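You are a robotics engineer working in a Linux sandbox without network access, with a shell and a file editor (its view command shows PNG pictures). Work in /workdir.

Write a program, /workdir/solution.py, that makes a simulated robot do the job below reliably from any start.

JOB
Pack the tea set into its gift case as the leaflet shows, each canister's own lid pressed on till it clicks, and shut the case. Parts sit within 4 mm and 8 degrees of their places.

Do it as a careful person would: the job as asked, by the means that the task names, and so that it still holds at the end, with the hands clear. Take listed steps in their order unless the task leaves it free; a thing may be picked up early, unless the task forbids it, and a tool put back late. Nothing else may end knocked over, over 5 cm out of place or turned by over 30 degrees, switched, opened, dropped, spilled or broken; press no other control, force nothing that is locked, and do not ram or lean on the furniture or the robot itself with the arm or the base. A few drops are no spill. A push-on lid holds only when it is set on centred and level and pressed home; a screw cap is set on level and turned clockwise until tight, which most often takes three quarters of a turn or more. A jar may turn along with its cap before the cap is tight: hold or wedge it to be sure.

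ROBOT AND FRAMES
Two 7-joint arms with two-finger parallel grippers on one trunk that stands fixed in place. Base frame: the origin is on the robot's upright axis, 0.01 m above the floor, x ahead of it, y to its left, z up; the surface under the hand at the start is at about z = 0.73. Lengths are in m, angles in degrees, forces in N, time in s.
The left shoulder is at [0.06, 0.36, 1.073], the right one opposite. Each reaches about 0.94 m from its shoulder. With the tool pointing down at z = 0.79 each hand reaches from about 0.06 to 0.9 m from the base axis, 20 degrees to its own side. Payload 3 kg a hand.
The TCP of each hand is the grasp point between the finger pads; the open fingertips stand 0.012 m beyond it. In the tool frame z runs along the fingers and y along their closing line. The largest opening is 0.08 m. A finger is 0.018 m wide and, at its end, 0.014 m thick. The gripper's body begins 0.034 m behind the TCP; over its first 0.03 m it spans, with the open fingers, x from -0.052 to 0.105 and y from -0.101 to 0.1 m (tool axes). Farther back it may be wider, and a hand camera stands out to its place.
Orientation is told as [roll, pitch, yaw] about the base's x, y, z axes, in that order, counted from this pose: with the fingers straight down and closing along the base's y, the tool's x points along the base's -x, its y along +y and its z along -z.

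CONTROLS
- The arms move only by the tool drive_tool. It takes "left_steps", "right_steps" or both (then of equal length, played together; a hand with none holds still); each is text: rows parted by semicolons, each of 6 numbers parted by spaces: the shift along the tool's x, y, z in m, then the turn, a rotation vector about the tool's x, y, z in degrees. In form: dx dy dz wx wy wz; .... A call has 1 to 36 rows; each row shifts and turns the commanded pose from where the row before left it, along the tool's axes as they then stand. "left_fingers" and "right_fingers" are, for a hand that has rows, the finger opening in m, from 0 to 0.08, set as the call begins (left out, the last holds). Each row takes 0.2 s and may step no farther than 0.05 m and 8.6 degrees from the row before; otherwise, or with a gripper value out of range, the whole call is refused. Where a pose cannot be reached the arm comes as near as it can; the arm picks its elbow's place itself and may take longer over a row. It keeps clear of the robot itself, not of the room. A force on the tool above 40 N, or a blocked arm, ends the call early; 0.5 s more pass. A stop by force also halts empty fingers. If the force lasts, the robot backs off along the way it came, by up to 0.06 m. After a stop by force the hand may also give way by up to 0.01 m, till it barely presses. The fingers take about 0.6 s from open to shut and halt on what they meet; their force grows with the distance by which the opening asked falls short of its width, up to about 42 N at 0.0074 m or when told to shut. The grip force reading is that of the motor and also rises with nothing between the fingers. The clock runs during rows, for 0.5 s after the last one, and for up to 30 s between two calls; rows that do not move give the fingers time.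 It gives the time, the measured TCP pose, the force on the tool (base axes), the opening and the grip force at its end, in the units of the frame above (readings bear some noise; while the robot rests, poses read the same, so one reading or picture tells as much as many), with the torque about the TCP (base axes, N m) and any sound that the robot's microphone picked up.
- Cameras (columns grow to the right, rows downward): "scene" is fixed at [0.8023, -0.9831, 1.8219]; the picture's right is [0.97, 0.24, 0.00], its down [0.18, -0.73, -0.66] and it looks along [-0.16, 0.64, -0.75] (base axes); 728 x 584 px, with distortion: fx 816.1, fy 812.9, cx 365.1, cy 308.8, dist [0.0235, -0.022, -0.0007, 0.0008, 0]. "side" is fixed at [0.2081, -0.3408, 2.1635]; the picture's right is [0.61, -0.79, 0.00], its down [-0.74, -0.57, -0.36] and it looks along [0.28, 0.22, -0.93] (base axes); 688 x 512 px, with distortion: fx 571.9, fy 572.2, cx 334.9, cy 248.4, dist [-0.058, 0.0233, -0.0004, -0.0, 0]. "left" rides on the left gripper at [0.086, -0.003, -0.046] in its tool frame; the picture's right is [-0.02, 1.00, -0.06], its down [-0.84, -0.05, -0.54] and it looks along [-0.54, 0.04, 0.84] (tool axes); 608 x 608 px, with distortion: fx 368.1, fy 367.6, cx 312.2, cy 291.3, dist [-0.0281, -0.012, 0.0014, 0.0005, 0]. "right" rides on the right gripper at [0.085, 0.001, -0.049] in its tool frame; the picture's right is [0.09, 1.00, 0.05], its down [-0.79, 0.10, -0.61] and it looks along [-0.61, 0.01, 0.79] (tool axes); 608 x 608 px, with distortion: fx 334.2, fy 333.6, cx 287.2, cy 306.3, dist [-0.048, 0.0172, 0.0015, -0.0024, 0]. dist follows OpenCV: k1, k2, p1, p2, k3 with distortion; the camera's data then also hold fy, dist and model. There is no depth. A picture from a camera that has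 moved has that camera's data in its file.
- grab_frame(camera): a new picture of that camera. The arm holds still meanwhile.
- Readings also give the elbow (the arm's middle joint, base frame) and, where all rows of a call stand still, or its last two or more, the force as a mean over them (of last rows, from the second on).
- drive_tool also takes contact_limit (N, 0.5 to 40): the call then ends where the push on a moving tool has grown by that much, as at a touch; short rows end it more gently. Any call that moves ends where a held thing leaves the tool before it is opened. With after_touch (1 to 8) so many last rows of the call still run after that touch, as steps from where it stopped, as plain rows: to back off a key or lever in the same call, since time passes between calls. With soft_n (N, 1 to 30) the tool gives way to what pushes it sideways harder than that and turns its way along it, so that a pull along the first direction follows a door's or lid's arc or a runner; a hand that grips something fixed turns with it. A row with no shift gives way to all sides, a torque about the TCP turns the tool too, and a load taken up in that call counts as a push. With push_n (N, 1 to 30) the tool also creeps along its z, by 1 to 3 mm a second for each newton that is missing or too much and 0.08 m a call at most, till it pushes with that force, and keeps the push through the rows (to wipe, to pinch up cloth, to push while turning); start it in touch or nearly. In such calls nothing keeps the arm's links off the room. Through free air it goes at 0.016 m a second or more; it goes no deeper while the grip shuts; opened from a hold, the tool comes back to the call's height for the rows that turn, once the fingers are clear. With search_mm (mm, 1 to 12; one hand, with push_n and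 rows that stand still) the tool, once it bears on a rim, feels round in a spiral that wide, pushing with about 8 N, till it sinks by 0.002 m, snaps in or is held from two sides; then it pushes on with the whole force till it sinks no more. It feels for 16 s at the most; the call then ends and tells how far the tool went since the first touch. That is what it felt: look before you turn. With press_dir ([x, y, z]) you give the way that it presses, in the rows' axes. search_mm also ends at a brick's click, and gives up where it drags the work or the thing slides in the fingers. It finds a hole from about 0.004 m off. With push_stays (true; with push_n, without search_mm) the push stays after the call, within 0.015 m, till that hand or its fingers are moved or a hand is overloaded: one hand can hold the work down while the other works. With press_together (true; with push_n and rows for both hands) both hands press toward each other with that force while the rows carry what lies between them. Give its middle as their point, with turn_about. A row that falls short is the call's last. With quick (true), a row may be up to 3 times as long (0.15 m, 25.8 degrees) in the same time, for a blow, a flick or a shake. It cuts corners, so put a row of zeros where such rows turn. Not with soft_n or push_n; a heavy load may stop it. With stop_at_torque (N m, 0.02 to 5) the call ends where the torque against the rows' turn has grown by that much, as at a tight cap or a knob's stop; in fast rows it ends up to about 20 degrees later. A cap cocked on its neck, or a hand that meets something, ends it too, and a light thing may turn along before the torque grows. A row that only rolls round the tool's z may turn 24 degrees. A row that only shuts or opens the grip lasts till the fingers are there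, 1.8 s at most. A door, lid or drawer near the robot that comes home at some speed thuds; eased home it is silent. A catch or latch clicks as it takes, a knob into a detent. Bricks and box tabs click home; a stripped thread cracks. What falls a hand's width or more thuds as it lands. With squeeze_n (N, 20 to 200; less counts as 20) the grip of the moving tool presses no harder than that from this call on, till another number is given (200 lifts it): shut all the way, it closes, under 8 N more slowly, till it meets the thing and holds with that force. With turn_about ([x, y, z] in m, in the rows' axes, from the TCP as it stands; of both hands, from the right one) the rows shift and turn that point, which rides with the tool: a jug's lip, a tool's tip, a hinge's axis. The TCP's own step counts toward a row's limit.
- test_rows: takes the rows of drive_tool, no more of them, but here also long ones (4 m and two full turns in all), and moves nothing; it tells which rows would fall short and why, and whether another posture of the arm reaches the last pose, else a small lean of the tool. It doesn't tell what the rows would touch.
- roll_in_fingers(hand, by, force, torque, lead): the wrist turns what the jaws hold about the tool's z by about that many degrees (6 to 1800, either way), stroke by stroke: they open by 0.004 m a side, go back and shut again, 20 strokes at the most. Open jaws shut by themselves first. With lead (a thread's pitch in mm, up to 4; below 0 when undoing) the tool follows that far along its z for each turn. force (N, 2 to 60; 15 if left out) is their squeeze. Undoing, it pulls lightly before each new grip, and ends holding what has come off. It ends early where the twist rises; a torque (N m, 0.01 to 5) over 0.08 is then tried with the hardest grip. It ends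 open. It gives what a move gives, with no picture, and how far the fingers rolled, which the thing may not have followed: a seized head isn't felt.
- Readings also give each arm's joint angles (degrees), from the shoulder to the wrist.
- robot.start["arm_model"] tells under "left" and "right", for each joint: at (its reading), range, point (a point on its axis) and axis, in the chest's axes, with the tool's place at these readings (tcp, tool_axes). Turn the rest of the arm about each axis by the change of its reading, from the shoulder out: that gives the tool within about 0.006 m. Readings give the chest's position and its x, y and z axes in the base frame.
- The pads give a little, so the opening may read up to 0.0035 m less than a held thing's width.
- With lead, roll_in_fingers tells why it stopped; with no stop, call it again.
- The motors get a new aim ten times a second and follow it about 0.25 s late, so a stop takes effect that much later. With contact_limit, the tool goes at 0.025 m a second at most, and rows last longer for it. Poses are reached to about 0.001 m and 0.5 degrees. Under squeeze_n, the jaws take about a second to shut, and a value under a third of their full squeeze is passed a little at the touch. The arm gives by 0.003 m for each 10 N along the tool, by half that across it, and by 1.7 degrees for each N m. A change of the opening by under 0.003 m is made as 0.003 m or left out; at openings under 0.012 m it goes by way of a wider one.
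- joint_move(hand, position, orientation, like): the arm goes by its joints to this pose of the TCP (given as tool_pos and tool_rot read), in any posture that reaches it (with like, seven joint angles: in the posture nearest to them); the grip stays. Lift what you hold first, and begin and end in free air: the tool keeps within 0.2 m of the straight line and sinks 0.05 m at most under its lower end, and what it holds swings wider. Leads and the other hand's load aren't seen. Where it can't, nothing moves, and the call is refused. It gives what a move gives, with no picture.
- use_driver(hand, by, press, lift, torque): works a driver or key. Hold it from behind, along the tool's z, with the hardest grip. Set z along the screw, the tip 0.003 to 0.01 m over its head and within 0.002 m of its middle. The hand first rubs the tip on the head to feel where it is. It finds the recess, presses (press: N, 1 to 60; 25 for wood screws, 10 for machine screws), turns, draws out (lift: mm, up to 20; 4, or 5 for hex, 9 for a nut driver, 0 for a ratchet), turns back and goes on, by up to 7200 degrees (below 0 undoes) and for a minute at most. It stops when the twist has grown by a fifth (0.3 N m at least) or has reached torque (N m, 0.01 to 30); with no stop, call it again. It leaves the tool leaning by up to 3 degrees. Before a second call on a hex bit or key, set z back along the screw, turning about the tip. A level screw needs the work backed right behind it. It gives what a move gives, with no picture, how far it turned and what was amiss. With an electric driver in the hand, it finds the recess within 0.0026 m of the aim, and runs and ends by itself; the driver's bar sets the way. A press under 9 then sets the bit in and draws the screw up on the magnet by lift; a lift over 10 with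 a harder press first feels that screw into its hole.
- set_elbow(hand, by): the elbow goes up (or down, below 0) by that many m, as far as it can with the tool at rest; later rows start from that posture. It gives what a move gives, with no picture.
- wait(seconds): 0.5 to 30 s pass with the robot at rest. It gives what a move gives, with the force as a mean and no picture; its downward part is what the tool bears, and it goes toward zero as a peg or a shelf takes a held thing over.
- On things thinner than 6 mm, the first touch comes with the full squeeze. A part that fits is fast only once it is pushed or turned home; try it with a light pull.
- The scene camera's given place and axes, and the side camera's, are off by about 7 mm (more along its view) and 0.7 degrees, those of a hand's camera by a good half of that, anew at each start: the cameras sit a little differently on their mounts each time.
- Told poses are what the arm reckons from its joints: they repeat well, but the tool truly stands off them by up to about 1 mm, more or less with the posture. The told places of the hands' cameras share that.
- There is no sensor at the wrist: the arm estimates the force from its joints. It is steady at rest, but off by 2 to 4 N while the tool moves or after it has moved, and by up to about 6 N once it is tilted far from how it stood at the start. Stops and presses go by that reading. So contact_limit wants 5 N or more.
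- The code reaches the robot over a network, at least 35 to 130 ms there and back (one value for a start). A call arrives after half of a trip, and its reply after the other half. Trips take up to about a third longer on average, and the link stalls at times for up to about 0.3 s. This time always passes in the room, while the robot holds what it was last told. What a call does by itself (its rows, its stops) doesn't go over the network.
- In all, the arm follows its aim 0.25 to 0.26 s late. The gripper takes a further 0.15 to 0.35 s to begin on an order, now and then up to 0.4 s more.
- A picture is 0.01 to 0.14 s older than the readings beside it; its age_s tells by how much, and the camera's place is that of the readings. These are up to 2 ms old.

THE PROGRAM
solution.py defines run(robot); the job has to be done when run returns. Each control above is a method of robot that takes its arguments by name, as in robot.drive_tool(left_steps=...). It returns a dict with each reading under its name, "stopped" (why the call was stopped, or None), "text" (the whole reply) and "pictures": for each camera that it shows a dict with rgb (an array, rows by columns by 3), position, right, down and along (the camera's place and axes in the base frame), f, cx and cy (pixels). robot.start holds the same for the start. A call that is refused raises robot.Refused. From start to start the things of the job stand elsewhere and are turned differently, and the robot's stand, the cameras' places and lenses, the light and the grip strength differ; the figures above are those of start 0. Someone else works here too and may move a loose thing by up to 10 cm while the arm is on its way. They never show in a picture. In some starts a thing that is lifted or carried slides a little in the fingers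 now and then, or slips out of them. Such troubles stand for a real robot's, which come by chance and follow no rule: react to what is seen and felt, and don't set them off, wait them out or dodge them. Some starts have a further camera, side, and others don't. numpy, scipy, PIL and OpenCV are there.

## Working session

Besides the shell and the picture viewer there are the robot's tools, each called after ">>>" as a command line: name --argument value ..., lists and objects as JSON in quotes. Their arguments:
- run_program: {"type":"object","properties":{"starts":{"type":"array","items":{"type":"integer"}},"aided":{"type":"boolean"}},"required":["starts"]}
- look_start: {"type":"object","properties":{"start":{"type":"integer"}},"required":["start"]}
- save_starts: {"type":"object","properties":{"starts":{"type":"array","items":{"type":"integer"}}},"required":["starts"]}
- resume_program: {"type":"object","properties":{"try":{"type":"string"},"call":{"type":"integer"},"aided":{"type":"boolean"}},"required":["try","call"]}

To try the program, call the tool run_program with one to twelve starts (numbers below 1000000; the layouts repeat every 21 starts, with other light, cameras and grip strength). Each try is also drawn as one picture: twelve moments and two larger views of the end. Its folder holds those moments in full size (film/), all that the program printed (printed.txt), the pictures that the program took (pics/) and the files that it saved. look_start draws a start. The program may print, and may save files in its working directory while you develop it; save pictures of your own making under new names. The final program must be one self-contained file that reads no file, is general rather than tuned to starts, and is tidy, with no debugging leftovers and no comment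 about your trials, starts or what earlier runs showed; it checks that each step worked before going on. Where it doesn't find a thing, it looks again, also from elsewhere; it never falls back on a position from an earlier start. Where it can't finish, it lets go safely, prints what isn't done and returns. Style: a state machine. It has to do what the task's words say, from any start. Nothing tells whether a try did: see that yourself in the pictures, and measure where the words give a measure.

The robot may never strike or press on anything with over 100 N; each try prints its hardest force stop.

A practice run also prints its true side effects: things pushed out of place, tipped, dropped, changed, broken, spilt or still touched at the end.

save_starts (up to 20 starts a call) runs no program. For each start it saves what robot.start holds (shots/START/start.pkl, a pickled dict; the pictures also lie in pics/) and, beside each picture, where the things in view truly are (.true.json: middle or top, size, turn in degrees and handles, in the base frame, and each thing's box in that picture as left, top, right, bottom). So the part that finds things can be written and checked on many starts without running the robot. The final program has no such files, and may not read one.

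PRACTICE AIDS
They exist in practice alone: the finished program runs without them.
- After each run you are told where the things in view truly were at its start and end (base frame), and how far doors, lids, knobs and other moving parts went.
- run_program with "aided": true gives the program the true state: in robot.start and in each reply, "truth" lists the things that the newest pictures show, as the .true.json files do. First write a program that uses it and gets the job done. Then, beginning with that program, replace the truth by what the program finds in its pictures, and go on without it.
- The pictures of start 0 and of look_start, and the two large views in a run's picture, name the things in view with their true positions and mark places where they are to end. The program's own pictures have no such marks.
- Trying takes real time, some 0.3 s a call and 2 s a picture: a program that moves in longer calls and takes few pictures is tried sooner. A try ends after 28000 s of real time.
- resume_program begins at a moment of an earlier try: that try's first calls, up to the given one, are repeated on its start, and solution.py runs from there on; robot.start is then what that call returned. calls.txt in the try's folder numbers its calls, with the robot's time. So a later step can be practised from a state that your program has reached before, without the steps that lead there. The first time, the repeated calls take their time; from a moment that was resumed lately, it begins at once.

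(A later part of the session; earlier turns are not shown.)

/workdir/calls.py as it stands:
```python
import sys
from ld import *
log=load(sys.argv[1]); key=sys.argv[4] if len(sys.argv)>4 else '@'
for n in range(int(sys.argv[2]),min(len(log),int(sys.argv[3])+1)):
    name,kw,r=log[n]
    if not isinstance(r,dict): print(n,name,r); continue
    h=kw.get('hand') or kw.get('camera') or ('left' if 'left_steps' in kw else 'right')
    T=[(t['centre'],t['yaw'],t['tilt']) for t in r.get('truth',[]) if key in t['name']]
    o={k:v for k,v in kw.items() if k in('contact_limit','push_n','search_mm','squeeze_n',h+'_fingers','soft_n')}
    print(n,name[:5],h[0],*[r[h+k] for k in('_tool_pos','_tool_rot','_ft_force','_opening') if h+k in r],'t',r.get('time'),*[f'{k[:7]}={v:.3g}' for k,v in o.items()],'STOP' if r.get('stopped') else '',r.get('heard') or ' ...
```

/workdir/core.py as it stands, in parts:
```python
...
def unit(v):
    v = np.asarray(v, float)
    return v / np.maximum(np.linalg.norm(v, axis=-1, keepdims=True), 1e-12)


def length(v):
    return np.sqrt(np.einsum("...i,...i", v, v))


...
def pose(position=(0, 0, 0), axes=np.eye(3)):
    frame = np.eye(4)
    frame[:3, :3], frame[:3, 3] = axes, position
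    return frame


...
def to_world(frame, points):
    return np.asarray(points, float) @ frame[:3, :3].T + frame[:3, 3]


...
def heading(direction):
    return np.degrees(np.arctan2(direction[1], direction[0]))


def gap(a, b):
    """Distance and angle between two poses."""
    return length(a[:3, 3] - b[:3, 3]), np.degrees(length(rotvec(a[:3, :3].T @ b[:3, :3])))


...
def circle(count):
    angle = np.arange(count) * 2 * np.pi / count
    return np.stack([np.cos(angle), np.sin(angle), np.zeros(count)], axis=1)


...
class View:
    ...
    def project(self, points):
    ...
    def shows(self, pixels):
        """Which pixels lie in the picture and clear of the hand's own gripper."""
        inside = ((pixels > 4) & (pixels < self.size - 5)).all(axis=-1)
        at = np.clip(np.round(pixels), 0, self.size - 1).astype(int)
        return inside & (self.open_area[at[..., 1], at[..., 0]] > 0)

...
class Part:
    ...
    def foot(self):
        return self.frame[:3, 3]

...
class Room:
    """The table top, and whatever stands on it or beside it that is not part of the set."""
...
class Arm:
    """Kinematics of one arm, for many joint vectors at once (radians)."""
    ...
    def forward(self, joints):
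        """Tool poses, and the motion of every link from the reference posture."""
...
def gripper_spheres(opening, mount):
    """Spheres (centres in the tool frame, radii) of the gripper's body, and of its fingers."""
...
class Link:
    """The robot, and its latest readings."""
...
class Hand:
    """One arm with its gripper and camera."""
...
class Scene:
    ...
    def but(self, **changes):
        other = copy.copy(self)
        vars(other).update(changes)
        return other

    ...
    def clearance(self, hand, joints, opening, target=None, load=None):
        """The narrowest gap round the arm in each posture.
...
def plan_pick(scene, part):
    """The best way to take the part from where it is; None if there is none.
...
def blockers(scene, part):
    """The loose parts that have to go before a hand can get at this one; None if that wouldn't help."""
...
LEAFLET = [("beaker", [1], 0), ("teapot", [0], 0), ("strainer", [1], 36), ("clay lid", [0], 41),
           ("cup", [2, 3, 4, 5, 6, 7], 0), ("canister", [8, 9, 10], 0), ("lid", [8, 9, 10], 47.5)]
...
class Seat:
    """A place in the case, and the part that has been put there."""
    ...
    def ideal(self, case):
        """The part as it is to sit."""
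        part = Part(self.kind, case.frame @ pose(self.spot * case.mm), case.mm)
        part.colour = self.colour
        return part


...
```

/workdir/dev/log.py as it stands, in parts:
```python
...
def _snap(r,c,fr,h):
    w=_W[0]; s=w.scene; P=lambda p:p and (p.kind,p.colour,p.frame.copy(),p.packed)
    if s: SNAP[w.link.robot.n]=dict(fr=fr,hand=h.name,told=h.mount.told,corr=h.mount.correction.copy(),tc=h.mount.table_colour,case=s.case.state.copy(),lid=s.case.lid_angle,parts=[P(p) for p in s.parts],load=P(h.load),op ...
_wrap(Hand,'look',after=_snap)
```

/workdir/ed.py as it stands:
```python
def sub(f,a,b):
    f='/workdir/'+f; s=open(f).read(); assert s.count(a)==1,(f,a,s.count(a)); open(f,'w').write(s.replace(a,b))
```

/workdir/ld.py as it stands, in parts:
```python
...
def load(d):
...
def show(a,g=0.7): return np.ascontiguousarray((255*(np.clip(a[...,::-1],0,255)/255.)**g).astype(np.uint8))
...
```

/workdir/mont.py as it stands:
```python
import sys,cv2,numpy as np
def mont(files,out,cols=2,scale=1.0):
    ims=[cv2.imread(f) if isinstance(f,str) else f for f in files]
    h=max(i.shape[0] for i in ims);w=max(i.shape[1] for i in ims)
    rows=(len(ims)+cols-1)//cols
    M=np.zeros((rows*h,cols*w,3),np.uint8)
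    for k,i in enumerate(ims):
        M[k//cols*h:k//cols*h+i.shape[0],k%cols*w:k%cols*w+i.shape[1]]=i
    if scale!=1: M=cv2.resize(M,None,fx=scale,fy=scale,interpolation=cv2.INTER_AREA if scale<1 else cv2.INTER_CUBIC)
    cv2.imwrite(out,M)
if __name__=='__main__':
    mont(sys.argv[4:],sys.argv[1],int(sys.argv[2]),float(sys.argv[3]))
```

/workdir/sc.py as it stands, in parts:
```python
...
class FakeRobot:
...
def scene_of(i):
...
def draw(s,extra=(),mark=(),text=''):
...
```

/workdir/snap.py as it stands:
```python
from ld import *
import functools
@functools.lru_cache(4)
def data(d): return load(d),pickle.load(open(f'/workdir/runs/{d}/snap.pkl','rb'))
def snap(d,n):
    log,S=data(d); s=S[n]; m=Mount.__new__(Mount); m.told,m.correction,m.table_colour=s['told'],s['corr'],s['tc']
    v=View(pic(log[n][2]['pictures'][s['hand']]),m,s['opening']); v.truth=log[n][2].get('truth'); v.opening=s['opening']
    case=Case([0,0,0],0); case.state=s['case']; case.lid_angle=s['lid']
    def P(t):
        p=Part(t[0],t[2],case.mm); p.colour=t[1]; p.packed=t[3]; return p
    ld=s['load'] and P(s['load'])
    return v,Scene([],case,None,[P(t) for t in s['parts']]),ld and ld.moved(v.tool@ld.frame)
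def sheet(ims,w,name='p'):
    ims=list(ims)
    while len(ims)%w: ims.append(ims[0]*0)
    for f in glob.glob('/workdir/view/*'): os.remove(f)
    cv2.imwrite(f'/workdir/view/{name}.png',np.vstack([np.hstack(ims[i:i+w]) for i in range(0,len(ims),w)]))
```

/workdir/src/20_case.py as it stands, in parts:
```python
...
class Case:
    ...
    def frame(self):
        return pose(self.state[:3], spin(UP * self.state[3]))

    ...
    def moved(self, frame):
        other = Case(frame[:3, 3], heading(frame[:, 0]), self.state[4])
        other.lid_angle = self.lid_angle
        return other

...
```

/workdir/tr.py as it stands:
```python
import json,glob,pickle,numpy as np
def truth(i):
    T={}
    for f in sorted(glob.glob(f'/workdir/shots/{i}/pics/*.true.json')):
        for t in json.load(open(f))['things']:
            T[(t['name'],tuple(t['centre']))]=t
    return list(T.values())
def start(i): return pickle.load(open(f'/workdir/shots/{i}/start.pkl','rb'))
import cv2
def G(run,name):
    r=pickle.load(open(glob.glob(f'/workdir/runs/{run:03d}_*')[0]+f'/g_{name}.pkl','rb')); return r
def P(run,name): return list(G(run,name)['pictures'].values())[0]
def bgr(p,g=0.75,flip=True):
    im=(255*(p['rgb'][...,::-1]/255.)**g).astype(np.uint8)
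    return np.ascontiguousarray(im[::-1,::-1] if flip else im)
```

```bash
cd /workdir; for s in 1 2 3 4; do echo "--- $s"; cut -c1-220 runs/016_start$s/out.txt | grep -v '==\|calib\| case \| fit \|grip\|INSERT\|SETDOWN' | sed 's/PICK \([a-z ]*\) \[.*\]/\1/' | tr '\n' ';' | tr -s ' '; echo; done
```

```text
--- 1
65 beaker right lean 0 cost 1.6;77 depth [0.7 0.2 0.1] [-0.9 -2.8 4.9];80 sits [ 0.3 -0.3 1.1] 0.09;80 teapot left lean 12 cost 3.3;90 TROUBLE no free way for the left arm;98 teapot left lean 12 cost 2.6;112 depth [0.3 0.1 0.2] [-0.2 0.9 1.9];115 sits [ 1.6 -0.7 3.1] 0.41;115 strainer left lean 24 cost 3.0;131 depth [ 0.2 -0.8 0.2] [ 2.1 -1.9 0.9];134 sits [ 0.7 -0.3 0.2] 0.3;134 black canister left lean 24 cost 1.4;150 clay lid left lean 43 cost 1.8;165 clay lid left lean 0 cost 2.3;179 depth [-0.1 0.1 -0.8] [ 1.7 -1.1 2.5];182 sits [ 0.8 0.6 -0.4] 0.27;182 white cup right lean 0 cost 1.5;196 depth [ 0.1 0.3 -0.5] [ 0.8 -1.3 4.2];199 sits [-0.6 0.1 -0.1] 0.7;199 white cup left lean 0 cost 1.5;214 depth [0.2 0.1 0.2] [ 1.3 -0.2 2.7];217 sits [-0.7 0.2 -0. ] 0.87;217 white cup left lean 24 cost 3.0;222 TROUBLE the white cup is not in the fingers as it should be;249 white cup left lean 57 cost 3.8;257 ~SLID drive_tool white cup [ 2.2 -0.5 2.8] tilt 0 vs 0.0;259 ~SLID joint_move white cup [ 1.9 -0.4 2.6] tilt 0 vs 0.1;261 ~SLID drive_tool white cup [ 1.5 -0.1 2. ] tilt 1 vs 0.32;262 ~SLID joint_move white cup [ 2. -0.1 2. ] tilt 0 vs 0.15;264 ~SLID drive_tool white cup [ 1.8 -0.4 1.7] tilt 0 vs 0.21;265 ~SLID drive_tool white cup [ 1.5 -0.5 1.9] tilt 0 vs 0.22;268 white cup left lean -0 cost 1.5;280 depth [ 0.6 0.1 -0.4] [-0.2 0. 1. ];283 sits [ 0.9 0.3 -2. ] 1.14;283 green cup right lean 0 cost 2.1;296 depth [ 0.2 0.3 -0.6] [ 0.9 -0.3 2.2];299 sits [-0. 0.2 -1.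 ] 0.5;299 green cup left lean 0 cost 1.9;312 depth [ 0.1 0.2 -0.5] [-0.4 0.2 2. ];315 sits [-0.1 0.5 -0.3] 0.89;315 green cup left lean 0 cost 2.3;331 depth [ 0.8 -0.2 -0.2] [1. 0. 1.2];334 sits [ 0.4 0.5 -0.2] 0.81;334 red canister left lean 0 cost 1.9;346 depth [ 0.8 -0.5 -0.5] [-1. 0.1 5.5];349 sits [ 0.5 -0.2 0.5] 0.08;349 black canister left lean 0 cost 1.6;363 depth [ 0.3 0.2 -0.1] [ 0.3 -1.1 1.8];366 sits [0.5 0.1 0.2] 0.32;366 blue canister left lean 0 cost 1.7;382 depth [0.2 0.3 0. ] [ 1.1 -0.6 1.4];385 sits [0.1 0.7 0.2] 0.09;385 red lid left lean 0 cost 2.3;397 depth [0.6 0.1 1.6] [ 0.7 -0.7 1.4];398 ! drive_tool stopped: None heard: snap;398 ~SLID drive_tool red lid [ 2. -0.5 -3.2] tilt 0 vs 0.1;398 pressed [ 1.3 -0.9 -2.6] [-9.8 1.1 27.2] [16.7, 50.4];heard: snap;401 sits [ 1.3 -0.1 0.1] 1.08;401 black lid left lean 24 cost 4.0;415 depth [0.3 0. 2.1] [ 1.6 -1.4 0.6];416 ! drive_tool stopped: None heard: snap;416 ~SLID drive_tool black lid [ 2.1 0.2 -2.9] tilt 0 vs 0.31;416 pressed [ 1.4 -0.3 -2.8] [-6.5 0.2 27.5] [16.7, 50.4];heard: snap;419 sits [ 1.3 0.8 -1.1] 0.91;419 blue lid right lean -12 cost 3.4;432 depth [0.7 0.5 1.8] [ 1.2 -0.7 0.9];433 ! drive_tool stopped: None heard: snap;433 pressed [ 1.4 1.4 -3.4] [-5.2 -4.9 28.5] [16.7, 50.4];heard: snap;436 sits [ 0.3 1.5 -0. ] 1.74;
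--- 2
48 beaker left lean 0 cost 0.6;63 black lid right lean 0 cost 0.6;78 red lid right lean 0 cost 0.7;92 white cup right lean 0 cost 0.7;106 teapot left lean 0 cost 0.8;147 beaker left lean 12 cost 1.9;162 depth [ 1. -0.1 0.1] [ 1.3 -1.8 -0.8];165 sits [0. 0.7 0.9] 0.15;165 teapot left lean -12 cost 2.8;181 depth [-0.2 0. 0.5] [0.9 0.2 2.4];184 sits [0.1 0.5 0.7] 1.01;184 strainer left lean 12 cost 2.3;199 depth [-0.1 0. -0.4] [-1.5 -0.6 5.3];202 sits [ 0.1 0.2 -0.1] 0.37;202 clay lid left lean 12 cost 2.2;217 depth [ 0.1 0.1 -0.4] [1.1 0. 2.2];220 sits [-0.2 1.4 -1. ] 0.71;220 white cup right lean -0 cost 1.3;235 depth [-0.8 -0.2 -0.1] [-0.8 1.4 0.4];238 sits [-1.2 -0.4 -0.1] 1.28;238 white cup left lean 0 cost 1.5;252 depth [ 0.3 -0.3 0.1] [ 0.6 -0.8 0.4];255 sits [-0.2 0.8 -0.7] 2.17;255 white cup left lean 12 cost 2.2;270 depth [-0. 0.3 -0.6] [-2. -0.1 6.2];273 sits [ 0. -1.2 -1.4] 1.0;273 green cup left lean 0 cost 2.0;288 depth [ 0. -0.2 -0.1] [ 0. -1. 0.8];291 sits [-0.1 -0.2 -0.6] 0.51;291 green cup right lean 0 cost 1.6;304 depth [ 0.2 0.4 -0.1] [-1.5 2. -1.9];307 sits [-0.2 -0.2 -0.6] 0.78;307 green cup left lean -12 cost 3.4;322 depth [-0.3 -0.3 -0.3] [ 0.3 -0.8 4.2];325 sits [-0.5 0.7 0.1] 0.73;325 red canister right lean 0 cost 1.6;338 depth [-0.4 -0.2 -0.4] [-1. 1. 1.2];341 sits [-0.2 0. -0.1] 0.28;341 black canister right lean 24 cost 4.7;372 black canister right lean 24 cost 4.1;403 black canister right lean 24 cost 4.1;434 black canister right lean -24 cost 3.8;465 black canister right lean 24 cost 3.7;478 depth [-0.2 0.3 -0.5] [-3.3 -0.8 5.2];481 sits [ 0.8 -0.8 1. ] 1.31;481 blue canister left lean 0 cost 1.7;495 depth [-0.5 -0.2 0.2] [ 0.8 -0.2 3.8];498 sits [-0.1 -0.3 0.3] 0.22;498 red lid right lean 0 cost 2.3;511 depth [0.3 0.4 1.7] [ 0.3 1.1 -0.3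];512 ! drive_tool stopped: None heard: snap;512 CRASH ion.py", line 1990, in pack; ~~~~~~~~~~~^^^^^^^^^^^^^^^^^^^^^^^^^^^^^^^^^^^^^^^^^^^^^^^^^^^^^^^^^^^^^^^^^^^^^^^^^^^^^^^^^^^^^^^^^^^; File "solution.py", line 2021, in g; r=f(*a,**k); File "solution.py", line 1840, in insert; note("pressed", (hand.tool - target)[:3, 3] * 1e3, hand.force, self.link.readings["text"].split("tilt:")[1]); ~~~~~~~~~~~~~~~~~~~~~~~~~~~~~~~~~~~~~~~~~^^^;IndexError: list index out of range;;
--- 3
48 teapot left lean 0 cost 0.7;63 green cup left lean 0 cost 0.8;78 white cup left lean 43 cost 2.3;93 white cup left lean 57 cost 3.1;103 ! joint_move stopped: stopped (left hand): the arm was blocked; the commanded pose is now the measured one heard: None;103 TROUBLE the left arm was stopped: stopped (left hand): the arm was blocked; the commanded pose is now the measured one;167 beaker left lean 0 cost 1.3;181 depth [0.2 0.3 0.2] [0.5 1.3 0.4];184 sits [-1.1 0.7 1.1] 0.9;184 teapot left lean 0 cost 1.8;197 depth [0.4 0.5 0.2] [ 0.5 0.2 -0.8];200 sits [0.1 0.3 1.4] 0.68;200 strainer right lean -12 cost 2.8;214 depth [0.1 0.4 0.1] [ 0.4 -1.6 6.7];217 sits [-1.2 1.1 -0.2] 0.17;217 clay lid left lean -12 cost 3.0;233 depth [0.3 0. 0.7] [0.3 0.5 0.2];236 sits [-0.7 1.8 -0.7] 1.25;236 white cup left lean 0 cost 1.3;248 depth [-0.6 0. 0.2] [-0.4 1.1 0. ];251 sits [-1.1 -0.3 0.2] 1.15;251 white cup left lean 0 cost 1.3;264 depth [-0. 0.1 -0.4] [0.1 0.7 0.2];267 sits [ 0. -1.4 -0.9] 2.5;267 white cup left lean 0 cost 1.7;279 depth [ 0.7 0.1 -0.2] [ 0.5 -0.4 -0.3];282 sits [-0.2 -1. -0.3] 2.32;282 green cup left lean 0 cost 2.0;294 depth [ 0. 0.7 -0.4] [-0.2 0.3 -0.7];297 sits [-1.3 -0.5 0.4] 0.7;297 green cup left lean 0 cost 1.6;309 depth [-0.1 -0. 0.1] [0. 0.7 0. ];312 sits [-0.3 0.1 0.2] 0.66;312 green cup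 left lean 0 cost 1.6;324 depth [ 0.7 -0.3 -0.2] [-0.1 1. -0.4];327 sits [-0.2 0.1 0.2] 0.92;327 red canister left lean 24 cost 3.5;343 depth [-0.1 0.7 0.1] [ 0.1 1.2 -0.9];346 sits [ 0.4 -1.3 0.2] 1.5;346 black canister left lean 0 cost 1.7;362 depth [ 0.1 -0.4 -0.5] [ 1.3 0.6 -0.5];365 sits [ 1.2 -1.1 -0.4] 0.79;365 blue canister left lean 0 cost 1.7;377 depth [-0.2 0. 0.4] [1.3 1.6 1.3];380 sits [ 0.2 -0.3 -0.2] 0.29;380 red lid left lean 12 cost 3.1;393 depth [0.2 0.3 1.7] [ 0.3 -0.1 0.5];394 ! drive_tool stopped: None heard: snap;394 ~SLID drive_tool red lid [ 1.1 0.3 -3.4] tilt 0 vs 0.6;394 CRASH ion.py", line 1990, in pack; ~~~~~~~~~~~^^^^^^^^^^^^^^^^^^^^^^^^^^^^^^^^^^^^^^^^^^^^^^^^^^^^^^^^^^^^^^^^^^^^^^^^^^^^^^^^^^^^^^^^^^^; File "solution.py", line 2021, in g; r=f(*a,**k); File "solution.py", line 1840, in insert; note("pressed", (hand.tool - target)[:3, 3] * 1e3, hand.force, self.link.readings["text"].split("tilt:")[1]); ~~~~~~~~~~~~~~~~~~~~~~~~~~~~~~~~~~~~~~~~~^^^;IndexError: list index out of range;;
--- 4
48 red lid right lean -12 cost 1.5;54 TROUBLE the red lid is not in the fingers as it should be;94 CRASH ~~~~~~~~~^^^^^^^^^^^^^^; File "solution.py", line 2020, in g; c=before(*a,**k) if before else None; ~~~~~~^^^^^^^^; File "solution.py", line 2031, in <lambda>; _wrap(Handler,'pick',before=lambda s,p,st:note('PICK',p,p.foot*1e3,_st(st))); ~~~^^^^; File "solution.py", line 2030, in _st; def _st(st): return '%s lean %.0f cost %.1f'%(st.hand.name,np.degrees(np.arcsin(st.poses[0][2,0])),st.cost); ^^^^^^^;AttributeError: 'NoneType' object has no attribute 'hand';;
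```

View /workdir/runs/016_start1/film.png

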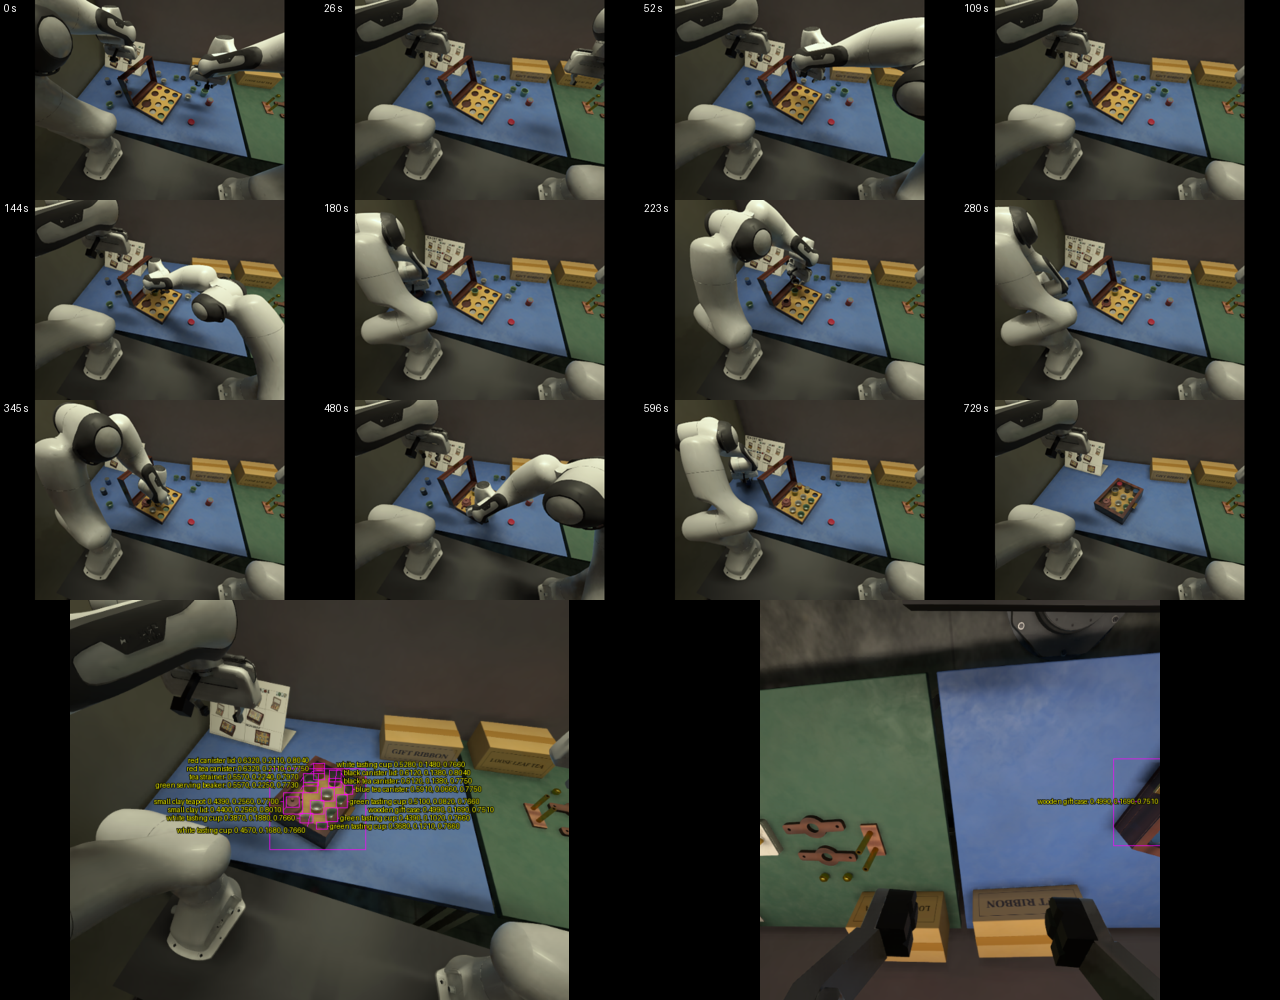

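```bash
cd /workdir
git init -q . 2>/dev/null; printf 'runs/\nshots/\npics/\nview/\nstart0/\n*.pkl\n__pycache__/\n' > .gitignore; git add -A >/dev/null 2>&1; git commit -qm "nominal pipeline" 2>&1 | tail -1
python3 calls.py 016_start1 437 447; python3 calls.py 016_start4 49 55 'red canister lid'; python3 calls.py 016_start3 100 106;  python3 calls.py 016_start1 218 222 'white' | sed 's/(\[0.457[^)]*)//; s/(\[0.528[^)]*)//'; python3 calls.py 016_start1 396 400 'red can'
```

```text
bash: line 140: git: command not found
437 joint r [0.3299, -0.3603, 1.1999] [0.0, 0.0, 0.1] [1.5, 1.0, 0.8] 0.0521 t 701.3  
438 joint l [0.5536, 0.3603, 1.0591] [0.0, -0.2, -105.8] [-0.4, -0.1, 0.9] 0.0518 t 704.5  
439 drive l [0.5534, 0.3605, 1.0592] [0.0, -0.2, -105.8] [-0.3, 0.0, 0.8] 0.07 t 705.8 left_fi=0.07  
440 drive l [0.5536, 0.3606, 1.0191] [0.1, -0.2, -105.8] [0.2, -0.4, 0.8] 0.07 t 708.1 contact=9 left_fi=0.07  
441 drive l [0.5534, 0.3607, 1.019] [0.0, -0.2, -105.8] [-1.2, 1.4, 0.7] 0.0524 t 710.4 squeeze=20 left_fi=0  
442 drive l [0.4725, 0.0731, 0.9021] [0.1, 22.5, -105.7] [1.6, 2.9, 0.0] 0.0524 t 718.1  
443 drive l [0.4644, 0.0452, 0.8319] [0.1, 27.5, -105.7] [2.0, 3.8, 0.1] 0.0524 t 720.2  
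444 drive l [0.4631, 0.0395, 0.7965] [0.1, 29.8, -105.6] [0.3, 7.9, 8.5] 0.0524 t 722.8  
445 drive l [0.4632, 0.0394, 0.7965] [0.1, 29.7, -105.6] [1.0, 0.3, 1.1] 0.0704 t 725.0 left_fi=0.07  
446 drive l [0.4564, 0.0187, 0.8295] [0.0, 29.7, -105.6] [0.5, -0.6, -1.1] 0.0704 t 725.9  
447 joint l [0.3302, 0.36, 1.2005] [0.0, -0.1, 0.3] [1.7, -0.7, -0.5] 0.0704 t 728.9  
49 joint l [0.3295, 0.3599, 1.1996] [0.0, 0.2, -0.1] [1.6, -0.5, 1.9] 0.08 t 103.2   ([0.857, -0.282, 0.75], 0.0, 0)
50 joint r [0.7698, -0.2786, 1.0256] [-0.2, -12.1, -60.1] [-0.6, -0.5, -0.2] 0.08 t 106.5   ([0.857, -0.282, 0.75], 0.0, 0)
51 joint r [0.8492, -0.2693, 0.8345] [-0.2, -12.0, -60.0] [0.3, 1.0, 0.1] 0.08 t 108.3   ([0.857, -0.282, 0.75], 0.0, 0)
52 grab_ r t None   ([0.857, -0.282, 0.75], 0.0, 0)
53 drive r [0.8572, -0.2816, 0.7578] [-0.2, -12.0, -60.0] [0.4, 1.4, 0.2] 0.0611 t 112.5 contact=9 right_f=0.061   ([0.938, -0.228, 0.75], 8.0, 0)
54 drive r [0.8571, -0.2816, 0.7576] [-0.2, -12.0, -60.0] [0.3, 1.2, -0.1] 0.0 t 113.9 squeeze=30 right_f=0   ([0.938, -0.228, 0.75], 8.0, 0)
55 drive r [0.8569, -0.2819, 0.8177] [-0.1, -12.0, -60.0] [-1.7, 1.5, -0.4] 0.0 t 115.1   ([0.938, -0.228, 0.75], 8.0, 0)
100 drive l [0.6891, 0.4086, 0.8368] [0.1, 57.0, 120.1] [-1.9, -0.9, 2.3] 0.0481 t 178.8  
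101 grab_ l t None  
102 joint l [0.6447, 0.4737, 0.947] [-0.1, 57.1, 119.8] [-1.0, -0.3, 1.3] 0.0479 t 182.0  
103 joint l [0.5237, 0.2645, 0.8631] [-1.0, 57.1, 9.3] [0.0, 0.8, -1.1] 0.0479 t 184.6 STOP 
104 joint l [0.2634, -0.0986, 0.8862] [-0.3, 57.1, 159.7] [-0.5, 0.1, 0.7] 0.0479 t 189.6  
105 joint l [0.231, -0.0249, 0.8367] [-0.2, 57.1, 159.7] [-0.9, -0.5, 1.5] 0.0479 t 190.8  
106 grab_ l t None  
218 joint l [0.7622, 0.1817, 0.9025] [0.1, 24.0, -79.7] [-0.2, -0.9, -0.2] 0.0564 t 354.9   ([0.456, 0.168, 0.766], -64.0, 0) ([0.808, 0.272, 0.756], 44.0, 0) ([0.386, 0.188, 0.766], -144.0, 0)
219 joint l [0.8123, 0.2449, 0.8524] [-0.2, 24.0, -80.2] [-0.5, -1.6, 0.8] 0.0564 t 356.2   ([0.456, 0.168, 0.766], -64.0, 0) ([0.808, 0.272, 0.756], 44.0, 0) ([0.386, 0.188, 0.766], -144.0, 0)
220 grab_ l t None   ([0.456, 0.168, 0.766], -64.0, 0) ([0.808, 0.272, 0.756], 44.0, 0) ([0.386, 0.188, 0.766], -144.0, 0)
221 drive l [0.8082, 0.2708, 0.7767] [-0.2, 24.1, -80.2] [0.6, -0.5, 1.6] 0.0644 t 360.2 contact=9 left_fi=0.0645   ([0.456, 0.168, 0.766], -64.0, 0) ([0.871, 0.346, 0.756], 46.0, 0) ([0.386, 0.188, 0.766], -144.0, 0)
222 drive l [0.8082, 0.2707, 0.7768] [-0.2, 24.1, -80.2] [0.5, -0.4, 1.8] 0.0 t 361.8 squeeze=30 left_fi=0   ([0.456, 0.168, 0.766], -64.0, 0) ([0.871, 0.346, 0.756], 46.0, 0) ([0.386, 0.188, 0.766], -144.0, 0)
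396 grab_ l t None   ([0.631, 0.213, 0.836], -48.0, 0)
397 drive l [0.6311, 0.2117, 0.8125] [0.1, 0.2, -75.6] [0.7, -0.7, 1.4] 0.0449 t 632.5 contact=7 STOP  ([0.631, 0.212, 0.805], -48.0, 0)
398 drive l [0.6318, 0.2107, 0.8083] [0.1, 0.0, -75.6] [-9.8, 1.1, 27.2] 0.045 t 635.1 push_n=28  snap ([0.631, 0.212, 0.804], -48.0, 0)
399 drive l [0.6317, 0.2105, 0.8086] [-0.1, 0.2, -75.6] [0.1, -0.6, 1.0] 0.052 t 637.2 left_fi=0.0523   ([0.631, 0.212, 0.804], -48.0, 0)
400 drive l [0.6303, 0.2117, 0.8827] [0.3, 0.2, -75.6] [1.6, -0.6, -1.0] 0.052 t 638.8   ([0.631, 0.212, 0.804], -48.0, 0)
```

```bash
cd /workdir && rm -f .gitignore && mkdir -p bak && cp -r src bak/src016 && python3 - <<'E'
from ed import sub
sub('dev/log.py',"opening=h.opening)","opening=h.opening,room={k:vars(s.room)[k] for k in('table','frame','half','heights')})")
E
cat > t1.py <<'E'
from ld import *
log=load('016_start3')
for n in (100,102,103,104,105):
    name,kw,r=log[n]; print(n,np.round(kw.get('position',0),3),np.round(kw.get('orientation',0)),np.round(kw.get('like',0)),r['left_joint angles'],r['left_elbow'],r['left_tool_pos'])
print(log[0][2]['arm_model']['left']['range'])
print(log[103][2]['text'][-400:])
E
python3 t1.py; grep -n 'SETDOWN\|INSERT' runs/016_start2/out.txt | sed -n '17,22p'; ls runs/016_start3/film
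```

```text
100 0 0 0 [-44.4, 40.7, 32.9, 112.6, 64.6, 39.6, 45.1] [0.2759, 0.5091, 1.267] [0.6891, 0.4086, 0.8368]
102 [0.644 0.475 0.947] [  0.  57. 120.] [-54.  23.  33. 120.  61.  53.  52.] [-52.8, 22.6, 31.3, 119.7, 61.5, 53.8, 51.5] [0.2071, 0.4831, 1.3381] [0.6447, 0.4737, 0.947]
103 [ 0.311 -0.034  0.887] [  0.  57. 160.] [  51.    5.   15.  151. -117.   44.  -27.] [-15.9, 41.8, 24.9, 97.7, 2.2, 98.0, 20.7] [0.326, 0.3999, 1.259] [0.5237, 0.2645, 0.8631]
104 [ 0.263 -0.099  0.887] [  0.  57. 160.] [  56.   11.   20.  143. -106.   49.  -32.] [54.9, 11.0, 21.0, 143.5, -105.8, 49.2, -32.1] [0.1142, 0.2319, 1.3689] [0.2634, -0.0986, 0.8862]
105 [ 0.231 -0.025  0.837] [  0.  57. 160.] [  58.   12.   21.  154. -111.   54.  -19.] [56.5, 11.6, 22.4, 154.1, -111.4, 54.2, -19.0] [0.11, 0.227, 1.3669] [0.231, -0.0249, 0.8367]
[[-164.0, 164.0], [-99.0, 99.0], [-164.0, 164.0], [6.0, 174.0], [-164.0, 164.0], [-33.0, 179.0], [-209.0, 119.0]]
ening: 0.0799
right_grasp_force: 0.0
right_joint angles: [0.2, -53.2, -0.1, 143.8, -0.2, 89.3, 0.1]
right_elbow: [-0.1439, -0.361, 1.3278]
the left wrist leant on something, up to 17 N
chest position: [0.0, 0.0006, 1.073]
chest axes: [[1.0, -0.0002, 0.0], [0.0002, 1.0, -0.0005], [0.0, 0.0005, 1.0]]
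stops so far: 1
stopped (left hand): the arm was blocked; the commanded pose is now the measured one
275:472 INSERT right lean 24 cost 1.5
291:489 INSERT left lean 0 cost 1.0
307:506 INSERT right lean 0 cost 1.7
00_0s.png
01_27s.png
02_55s.png
03_100s.png
04_130s.png
05_167s.png
06_224s.png
07_287s.png
08_358s.png
09_442s.png
10_548s.png
11_652s.png
```

```bash
cd /workdir && cat > t1.py <<'E'
from ld import *
np.set_printoptions(precision=0)
R=[]
for d in sorted(glob.glob('runs/01[0-6]_start*')):
    log=pickle.load(open(d+'/log.pkl','rb')); st=log[0][2]; last=st; prev=None
    chest=pose(st['chest position'],np.array(st['chest axes']).T); A={h:Arm(st['arm_model'][h],chest) for h in('left','right')}
    for n,(name,kw,r) in enumerate(log):
        if name=='joint_move':
            h=kw['hand']; a=np.array(last[h+'_joint angles']); b=np.array(kw['like'])
            T=A[h].forward(np.radians(np.linspace(a,b,21)))[0]; p=T[:,:3,3]
            dev=length(p-np.linspace(p[0],p[-1],21)).max(); sink=p[[0,-1],2].min()-p[:,2].min()
            up=T[:,2,:3]; tl=np.degrees(np.arccos(np.clip((up*unit(np.linspace(up[0],up[-1],21))).sum(1),-1,1))).max()
            if isinstance(r,str): print('REFUSED',d,n,a,b,'%.2f %.3f %.0f'%(dev,sink,tl),r[:80])
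            elif prev=='joint_move' or r['stopped']: R.append((d[5:],n,np.abs(b-a).max(),r['time']-last['time'],dev,sink,tl,length(np.diff(p,axis=0)).sum(),gap(T[0],T[-1])[1],np.abs(b-r[h+'_joint angles']).max(),a,b))
        if isinstance(r,dict) and 'time' in r: last=r
        prev=name
X=np.array([r[2:10] for r in R]); print(len(X))
pred=np.maximum(X[:,0]/40,X[:,5]/0.25)+0.65
res=X[:,1]-pred
print(np.percentile(res*100,[1,10,50,90,99]))
for k in list(np.argsort(-X[:,4])[:8])+[None]+list(np.argsort(-res)[:8])+[None]+list(np.argsort(-X[:,7])[:5]):
    if k is None: print(); continue
    print(*R[k][:2],'dq %.0f dt %.1f dev %.2f sink %.3f tilt %.0f len %.2f ang %.0f miss %.0f'%tuple(X[k]),'res %.1f'%res[k])
E
python3 t1.py
```

```text
REFUSED runs/016_start1 260 [ 31.  51. -28.  54. -37.  75. -88.] [15. 51. 27. 84. 41. 63. 59.] 0.13 0.031 49 it found no way there; nothing moved
293
[-89. -21.  17.  45.  77.]
016_start3 103 dq 179 dt 2.6 dev 0.07 sink 0.026 tilt 43 len 0.63 ang 40 miss 119 res -2.5
016_start4 93 dq 135 dt 4.0 dev 0.00 sink 0.000 tilt 30 len 0.10 ang 171 miss 3 res -0.0
016_start1 411 dq 196 dt 5.3 dev 0.03 sink 0.002 tilt 28 len 0.23 ang 146 miss 1 res -0.3
016_start3 113 dq 105 dt 3.4 dev 0.02 sink 0.000 tilt 24 len 0.41 ang 148 miss 1 res 0.1
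016_start4 89 dq 132 dt 3.9 dev 0.07 sink 0.000 tilt 22 len 0.50 ang 132 miss 3 res -0.0
016_start2 474 dq 155 dt 4.6 dev 0.03 sink 0.000 tilt 21 len 0.29 ang 166 miss 1 res 0.1
012_start12 41 dq 183 dt 5.0 dev 0.14 sink 0.000 tilt 21 len 0.73 ang 146 miss 3 res -0.2
016_start3 104 dq 108 dt 5.0 dev 0.11 sink 0.019 tilt 21 len 0.49 ang 150 miss 1 res 1.7

016_start3 104 dq 108 dt 5.0 dev 0.11 sink 0.019 tilt 21 len 0.49 ang 150 miss 1 res 1.7
011_start2 20 dq 28 dt 2.3 dev 0.01 sink 0.000 tilt 1 len 0.10 ang 20 miss 0 res 1.0
015_start2 158 dq 28 dt 2.3 dev 0.01 sink 0.000 tilt 0 len 0.21 ang 0 miss 1 res 0.8
016_start1 126 dq 76 dt 3.3 dev 0.05 sink 0.000 tilt 6 len 0.46 ang 136 miss 2 res 0.8
016_start1 127 dq 14 dt 1.9 dev 0.00 sink 0.000 tilt 0 len 0.14 ang 0 miss 2 res 0.7
016_start2 409 dq 123 dt 4.4 dev 0.11 sink 0.000 tilt 13 len 0.60 ang 150 miss 0 res 0.7
016_start1 369 dq 27 dt 2.1 dev 0.01 sink 0.000 tilt 0 len 0.21 ang 0 miss 2 res 0.6
014_start1 120 dq 23 dt 2.1 dev 0.01 sink 0.000 tilt 1 len 0.21 ang 0 miss 0 res 0.6

016_start3 103 dq 179 dt 2.6 dev 0.07 sink 0.026 tilt 43 len 0.63 ang 40 miss 119 res -2.5
016_start2 57 dq 39 dt 1.9 dev 0.02 sink 0.000 tilt 0 len 0.23 ang 40 miss 21 res 0.3
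015_start2 57 dq 37 dt 2.0 dev 0.02 sink 0.000 tilt 0 len 0.24 ang 40 miss 19 res 0.4
016_start2 231 dq 13 dt 1.1 dev 0.00 sink 0.000 tilt 0 len 0.09 ang 0 miss 9 res 0.1
014_start1 119 dq 71 dt 2.4 dev 0.04 sink 0.000 tilt 5 len 0.42 ang 135 miss 9 res -0.0
```

```bash
cd /workdir
cat > t1.py <<'E'
from snap import *
d='016_start4'; log,S=data(d)
P=np.array([0.938,-0.228,0.75]); c=[]
for n in S:
    if n>55:
        v,s,_=snap(d,n)
        if v.shows(v.project(P)): c.append((length(v.eye-P),n))
print(sorted(c))
ims=[]
for _,n in sorted(c)[:3]+[(0,52)]:
    v,s,_=snap(d,n); im=show(v.rgb); cv2.circle(im,v.project(P).astype(int).tolist(),25,(0,255,255)); ims.append(cv2.resize(im,None,fx=.8,fy=.8,interpolation=cv2.INTER_AREA))
sheet(ims,2)
E
python3 t1.py
```

```text
[(np.float64(0.49241544064058557), 78), (np.float64(0.577672983162057), 76), (np.float64(0.6013113687233841), 80), (np.float64(0.6532777522720977), 67), (np.float64(0.8096103581569514), 69)]
```

View /workdir/view/p.png

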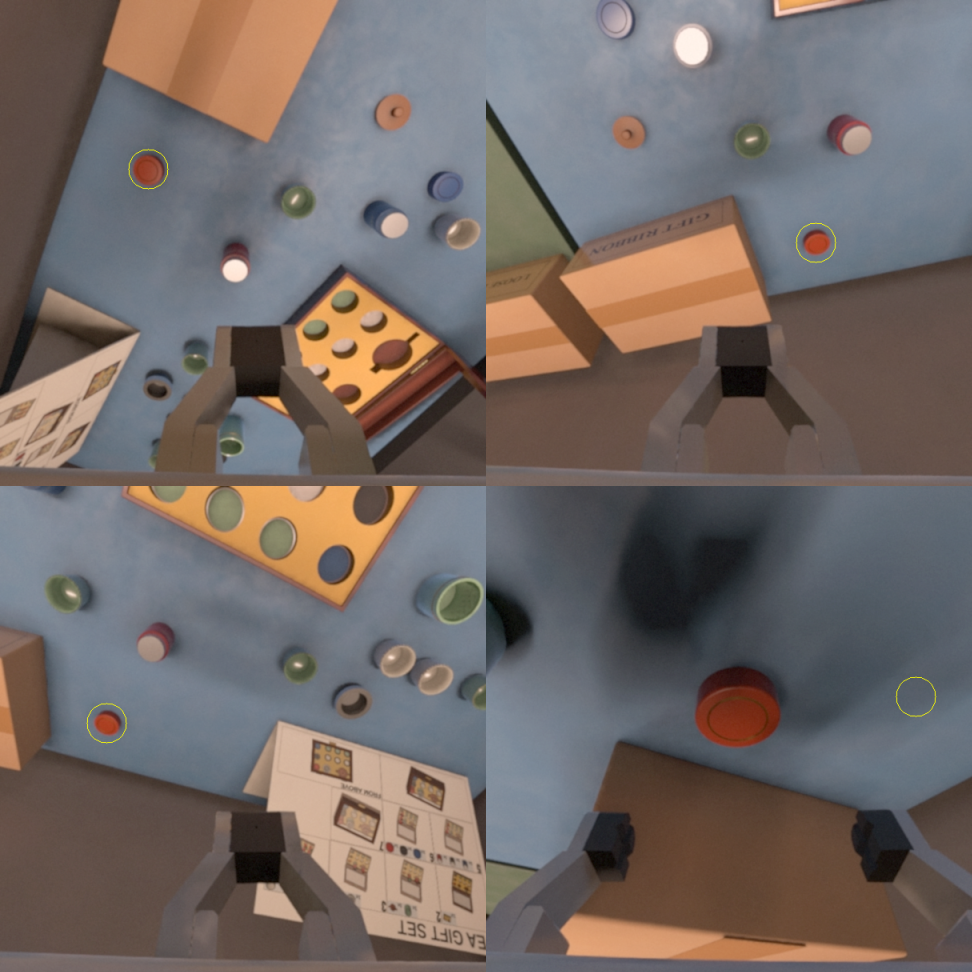

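```bash
cd /workdir && cat >> snap.py <<'E'
def room_from(r):
    room=Room.__new__(Room); vars(room).update(r)
    filled=room.heights[...,None]>Room.LEVELS+0.001
    room.field=(ndimage.distance_transform_edt(~filled,(Room.STEP,Room.STEP,Room.LEVELS[1]))-Room.STEP/2).astype(np.float32)
    return room
def full(d,n):
    "scene with hands, as at the look of call n"
    import sc
    log,S=data(d); v,s,p=snap(d,n)
    link=Link(sc.FakeRobot(log[0][2])); s.hands=[Hand(link,h) for h in('left','right')]
    link.readings=[r for _,_,r in log[:n] if isinstance(r,dict) and 'time' in r][-1]
    s.room=room_from(S[n]['room']) if 'room' in S[n] else sc.scene_of(int(d.split('start')[1])).room
    for h in s.hands:
        h.aim=h.tool
        if h.name==S[n]['hand']:
            s.hand=h; h.load=p and p.moved(S[n]['load'][2])
    s.seats=[Seat(k,w,z) for k,ws,z in LEAFLET for w in ws]
    for st in s.seats: st.part=next((q for q in s.parts if q.packed and q.kind==st.kind and length(q.foot-st.ideal(s.case).foot)<.01),None)
    s.view=v
    return s
def near(s,x,y): return min(s.parts,key=lambda p:length(p.foot[:2]-(x,y)))
def st(a): return a and '%s yaw %.0f lean %.0f cost %.1f'%(a.hand.name,heading(a.poses[0][:,1])-90,np.degrees(np.arcsin(a.poses[0][2,0])),a.cost)
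E
cat > t1.py <<'E'
from snap import *
import sc
s=full('016_start4',52); p=near(s,.857,-.282); p.frame[:2,3]=(.938,-.228)
print(st(plan_pick(s,p)),[str(b) for b in blockers(s,p) or []],st(plan_pick(s.but(parts=[]),p)))
d='016_start2'; print([(n,v['fr']) for n,v in data(d)[1].items() if 372<n<403])
print(os.popen("sed -n '/^341 PICK/,/^434 PICK/p' runs/016_start2/out.txt | grep -v 'fit\\|grip'").read())
E
python3 t1.py
```

```text
None ['red canister'] right yaw -180 lean 43 cost 3.1
[(374, 'pick'), (380, 'overview'), (382, 'overview'), (384, 'overview'), (386, 'overview'), (388, 'overview'), (390, 'overview'), (393, 'overview'), (395, 'overview'), (397, 'overview'), (399, 'overview'), (401, 'overview')]
341 PICK black canister [854.9 -94.9 732.8] right lean 24 cost 4.7
345 == recover t=595 cpu=52
372  case [-0.1 -1.  -0.3] 0.11
372 == plan_room t=636 cpu=55
372 == fetch t=636 cpu=56
372 PICK black canister [855.2 -95.5 731.9] right lean 24 cost 4.1
376 == recover t=649 cpu=56
403  case [ 0.1  0.  -0.1] 0.03
403 == plan_room t=690 cpu=59
403 == fetch t=690 cpu=60
403 PICK black canister [855.3 -95.4 732. ] right lean 24 cost 4.1
407 == recover t=703 cpu=60
434  case [-0.1  0.1  0.1] 0.03
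434 == plan_room t=746 cpu=63
434 == fetch t=746 cpu=64
434 PICK black canister [855.1 -95.6 731.9] right lean -24 cost 3.8
```

```bash
cd /workdir && grep TROUBLE runs/016_start*/out.txt | cut -c1-150; python3 calls.py 016_start2 342 345 'black tea'; python3 calls.py 016_start2 373 376 'black tea'; python3 - <<'E'
from ld import *
log=load('016_start2')
for n in (342,344,373,375,404,406,436,438): print(n,log[n][2].get('right_joint angles'))
print(log[344][2]['text'][-330:])
E
```

```text
runs/016_start1/out.txt:90 TROUBLE no free way for the left arm
runs/016_start1/out.txt:222 TROUBLE the white cup is not in the fingers as it should be
runs/016_start2/out.txt:345 TROUBLE the right hand did not get to its grip: stopped in row 15 (right hand): the force on the tool changed by as much a
runs/016_start2/out.txt:376 TROUBLE the right hand did not get to its grip: stopped in row 15 (right hand): the force on the tool changed by as much a
runs/016_start2/out.txt:407 TROUBLE the right hand did not get to its grip: stopped in row 16 (right hand): the force on the tool changed by as much a
runs/016_start2/out.txt:438 TROUBLE the right hand did not get to its grip: stopped in row 15 (right hand): the force on the tool changed by as much a
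runs/016_start3/out.txt:103 TROUBLE the left arm was stopped: stopped (left hand): the arm was blocked; the commanded pose is now the measured one
runs/016_start3/out.txt:114 TROUBLE the case is not where it was
runs/016_start4/out.txt:54 TROUBLE the red lid is not in the fingers as it should be
342 joint r [0.8305, -0.0809, 0.8528] [-0.2, 24.0, 149.9] [-0.9, 1.1, 1.6] 0.0536 t 589.9   ([0.855, -0.094, 0.763], 14.0, 0)
343 grab_ r t None   ([0.855, -0.094, 0.763], 14.0, 0)
344 drive r [0.8534, -0.0928, 0.7996] [0.1, 24.1, 149.9] [-2.7, 2.0, 6.4] 0.0616 t 594.0 contact=9 right_f=0.0614 STOP  ([0.855, -0.094, 0.763], 14.0, 0)
345 drive r [0.8337, -0.0824, 0.852] [-0.2, 24.0, 149.9] [0.0, 1.1, 0.6] 0.0616 t 595.3   ([0.855, -0.094, 0.763], 14.0, 0)
373 joint r [0.8309, -0.0815, 0.8526] [0.1, 24.0, 150.1] [-0.4, 1.9, 1.4] 0.0616 t 644.0   ([0.855, -0.094, 0.763], 14.0, 0)
374 grab_ r t None   ([0.855, -0.094, 0.763], 14.0, 0)
375 drive r [0.8528, -0.0931, 0.7989] [0.2, 24.1, 149.9] [-1.0, 2.8, 3.2] 0.0616 t 647.7 contact=9 right_f=0.0614 STOP  ([0.855, -0.094, 0.763], 14.0, 0)
376 drive r [0.8328, -0.0822, 0.852] [0.1, 24.0, 150.0] [1.8, 0.3, -0.2] 0.0616 t 649.0   ([0.855, -0.094, 0.763], 14.0, 0)
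342 [29.1, 60.1, -10.4, 62.7, -14.9, 44.4, -115.6]
344 [26.1, 72.3, -9.6, 48.0, -14.4, 46.6, -116.8]
373 [28.9, 60.3, -10.1, 62.3, -15.3, 44.7, -115.5]
375 [26.0, 72.1, -9.3, 48.3, -14.7, 46.5, -116.8]
404 [28.1, 60.0, -9.0, 62.5, -16.2, 44.5, -115.2]
406 [25.5, 72.5, -8.3, 47.6, -15.6, 46.9, -116.4]
436 None
438 [30.1, 61.0, -12.5, 61.5, -12.2, 44.7, 63.0]
w a turn about the tool's z of: [250.0, -100.0]
chest position: [-0.0002, 0.0001, 1.0731]
chest axes: [[1.0, 0.0, 0.0001], [0.0, 1.0, -0.0001], [-0.0001, 0.0001, 1.0]]
stopped in row 15 (right hand): the force on the tool changed by as much as was asked; the commanded pose now lies on the row's line, as far along as the tool got
```

```bash
cd /workdir && cat > t1.py <<'E'
from snap import *
import sc
d='016_start2'
s=full(d,374); log=data(d)[0]
h=s.hand; q=np.radians(log[375][2]['right_joint angles'])[None]; T,L=h.arm.forward(q)
(b,br),_=gripper_spheres(.06,h.mount); B=to_world(T[0],b)
ims=[]
for n in (374,395,397):
    v=snap(d,n)[0]; im=show(v.rgb)
    if n!=374:
      for c,r in zip(B,br): cv2.circle(im,v.project(c).astype(int).tolist(),int(r*v.focal[0]/length(c-v.eye)),(0,255,255))
    ims.append(cv2.resize(im,(480,480),interpolation=cv2.INTER_AREA))
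ims.append(cv2.resize(sc.draw(s),(480,480)))
sheet(ims,2); print(s.clearance(h,q,.06,target=near(s,.855,-.09)))
E
python3 t1.py
```

```text
[0.0036]
```

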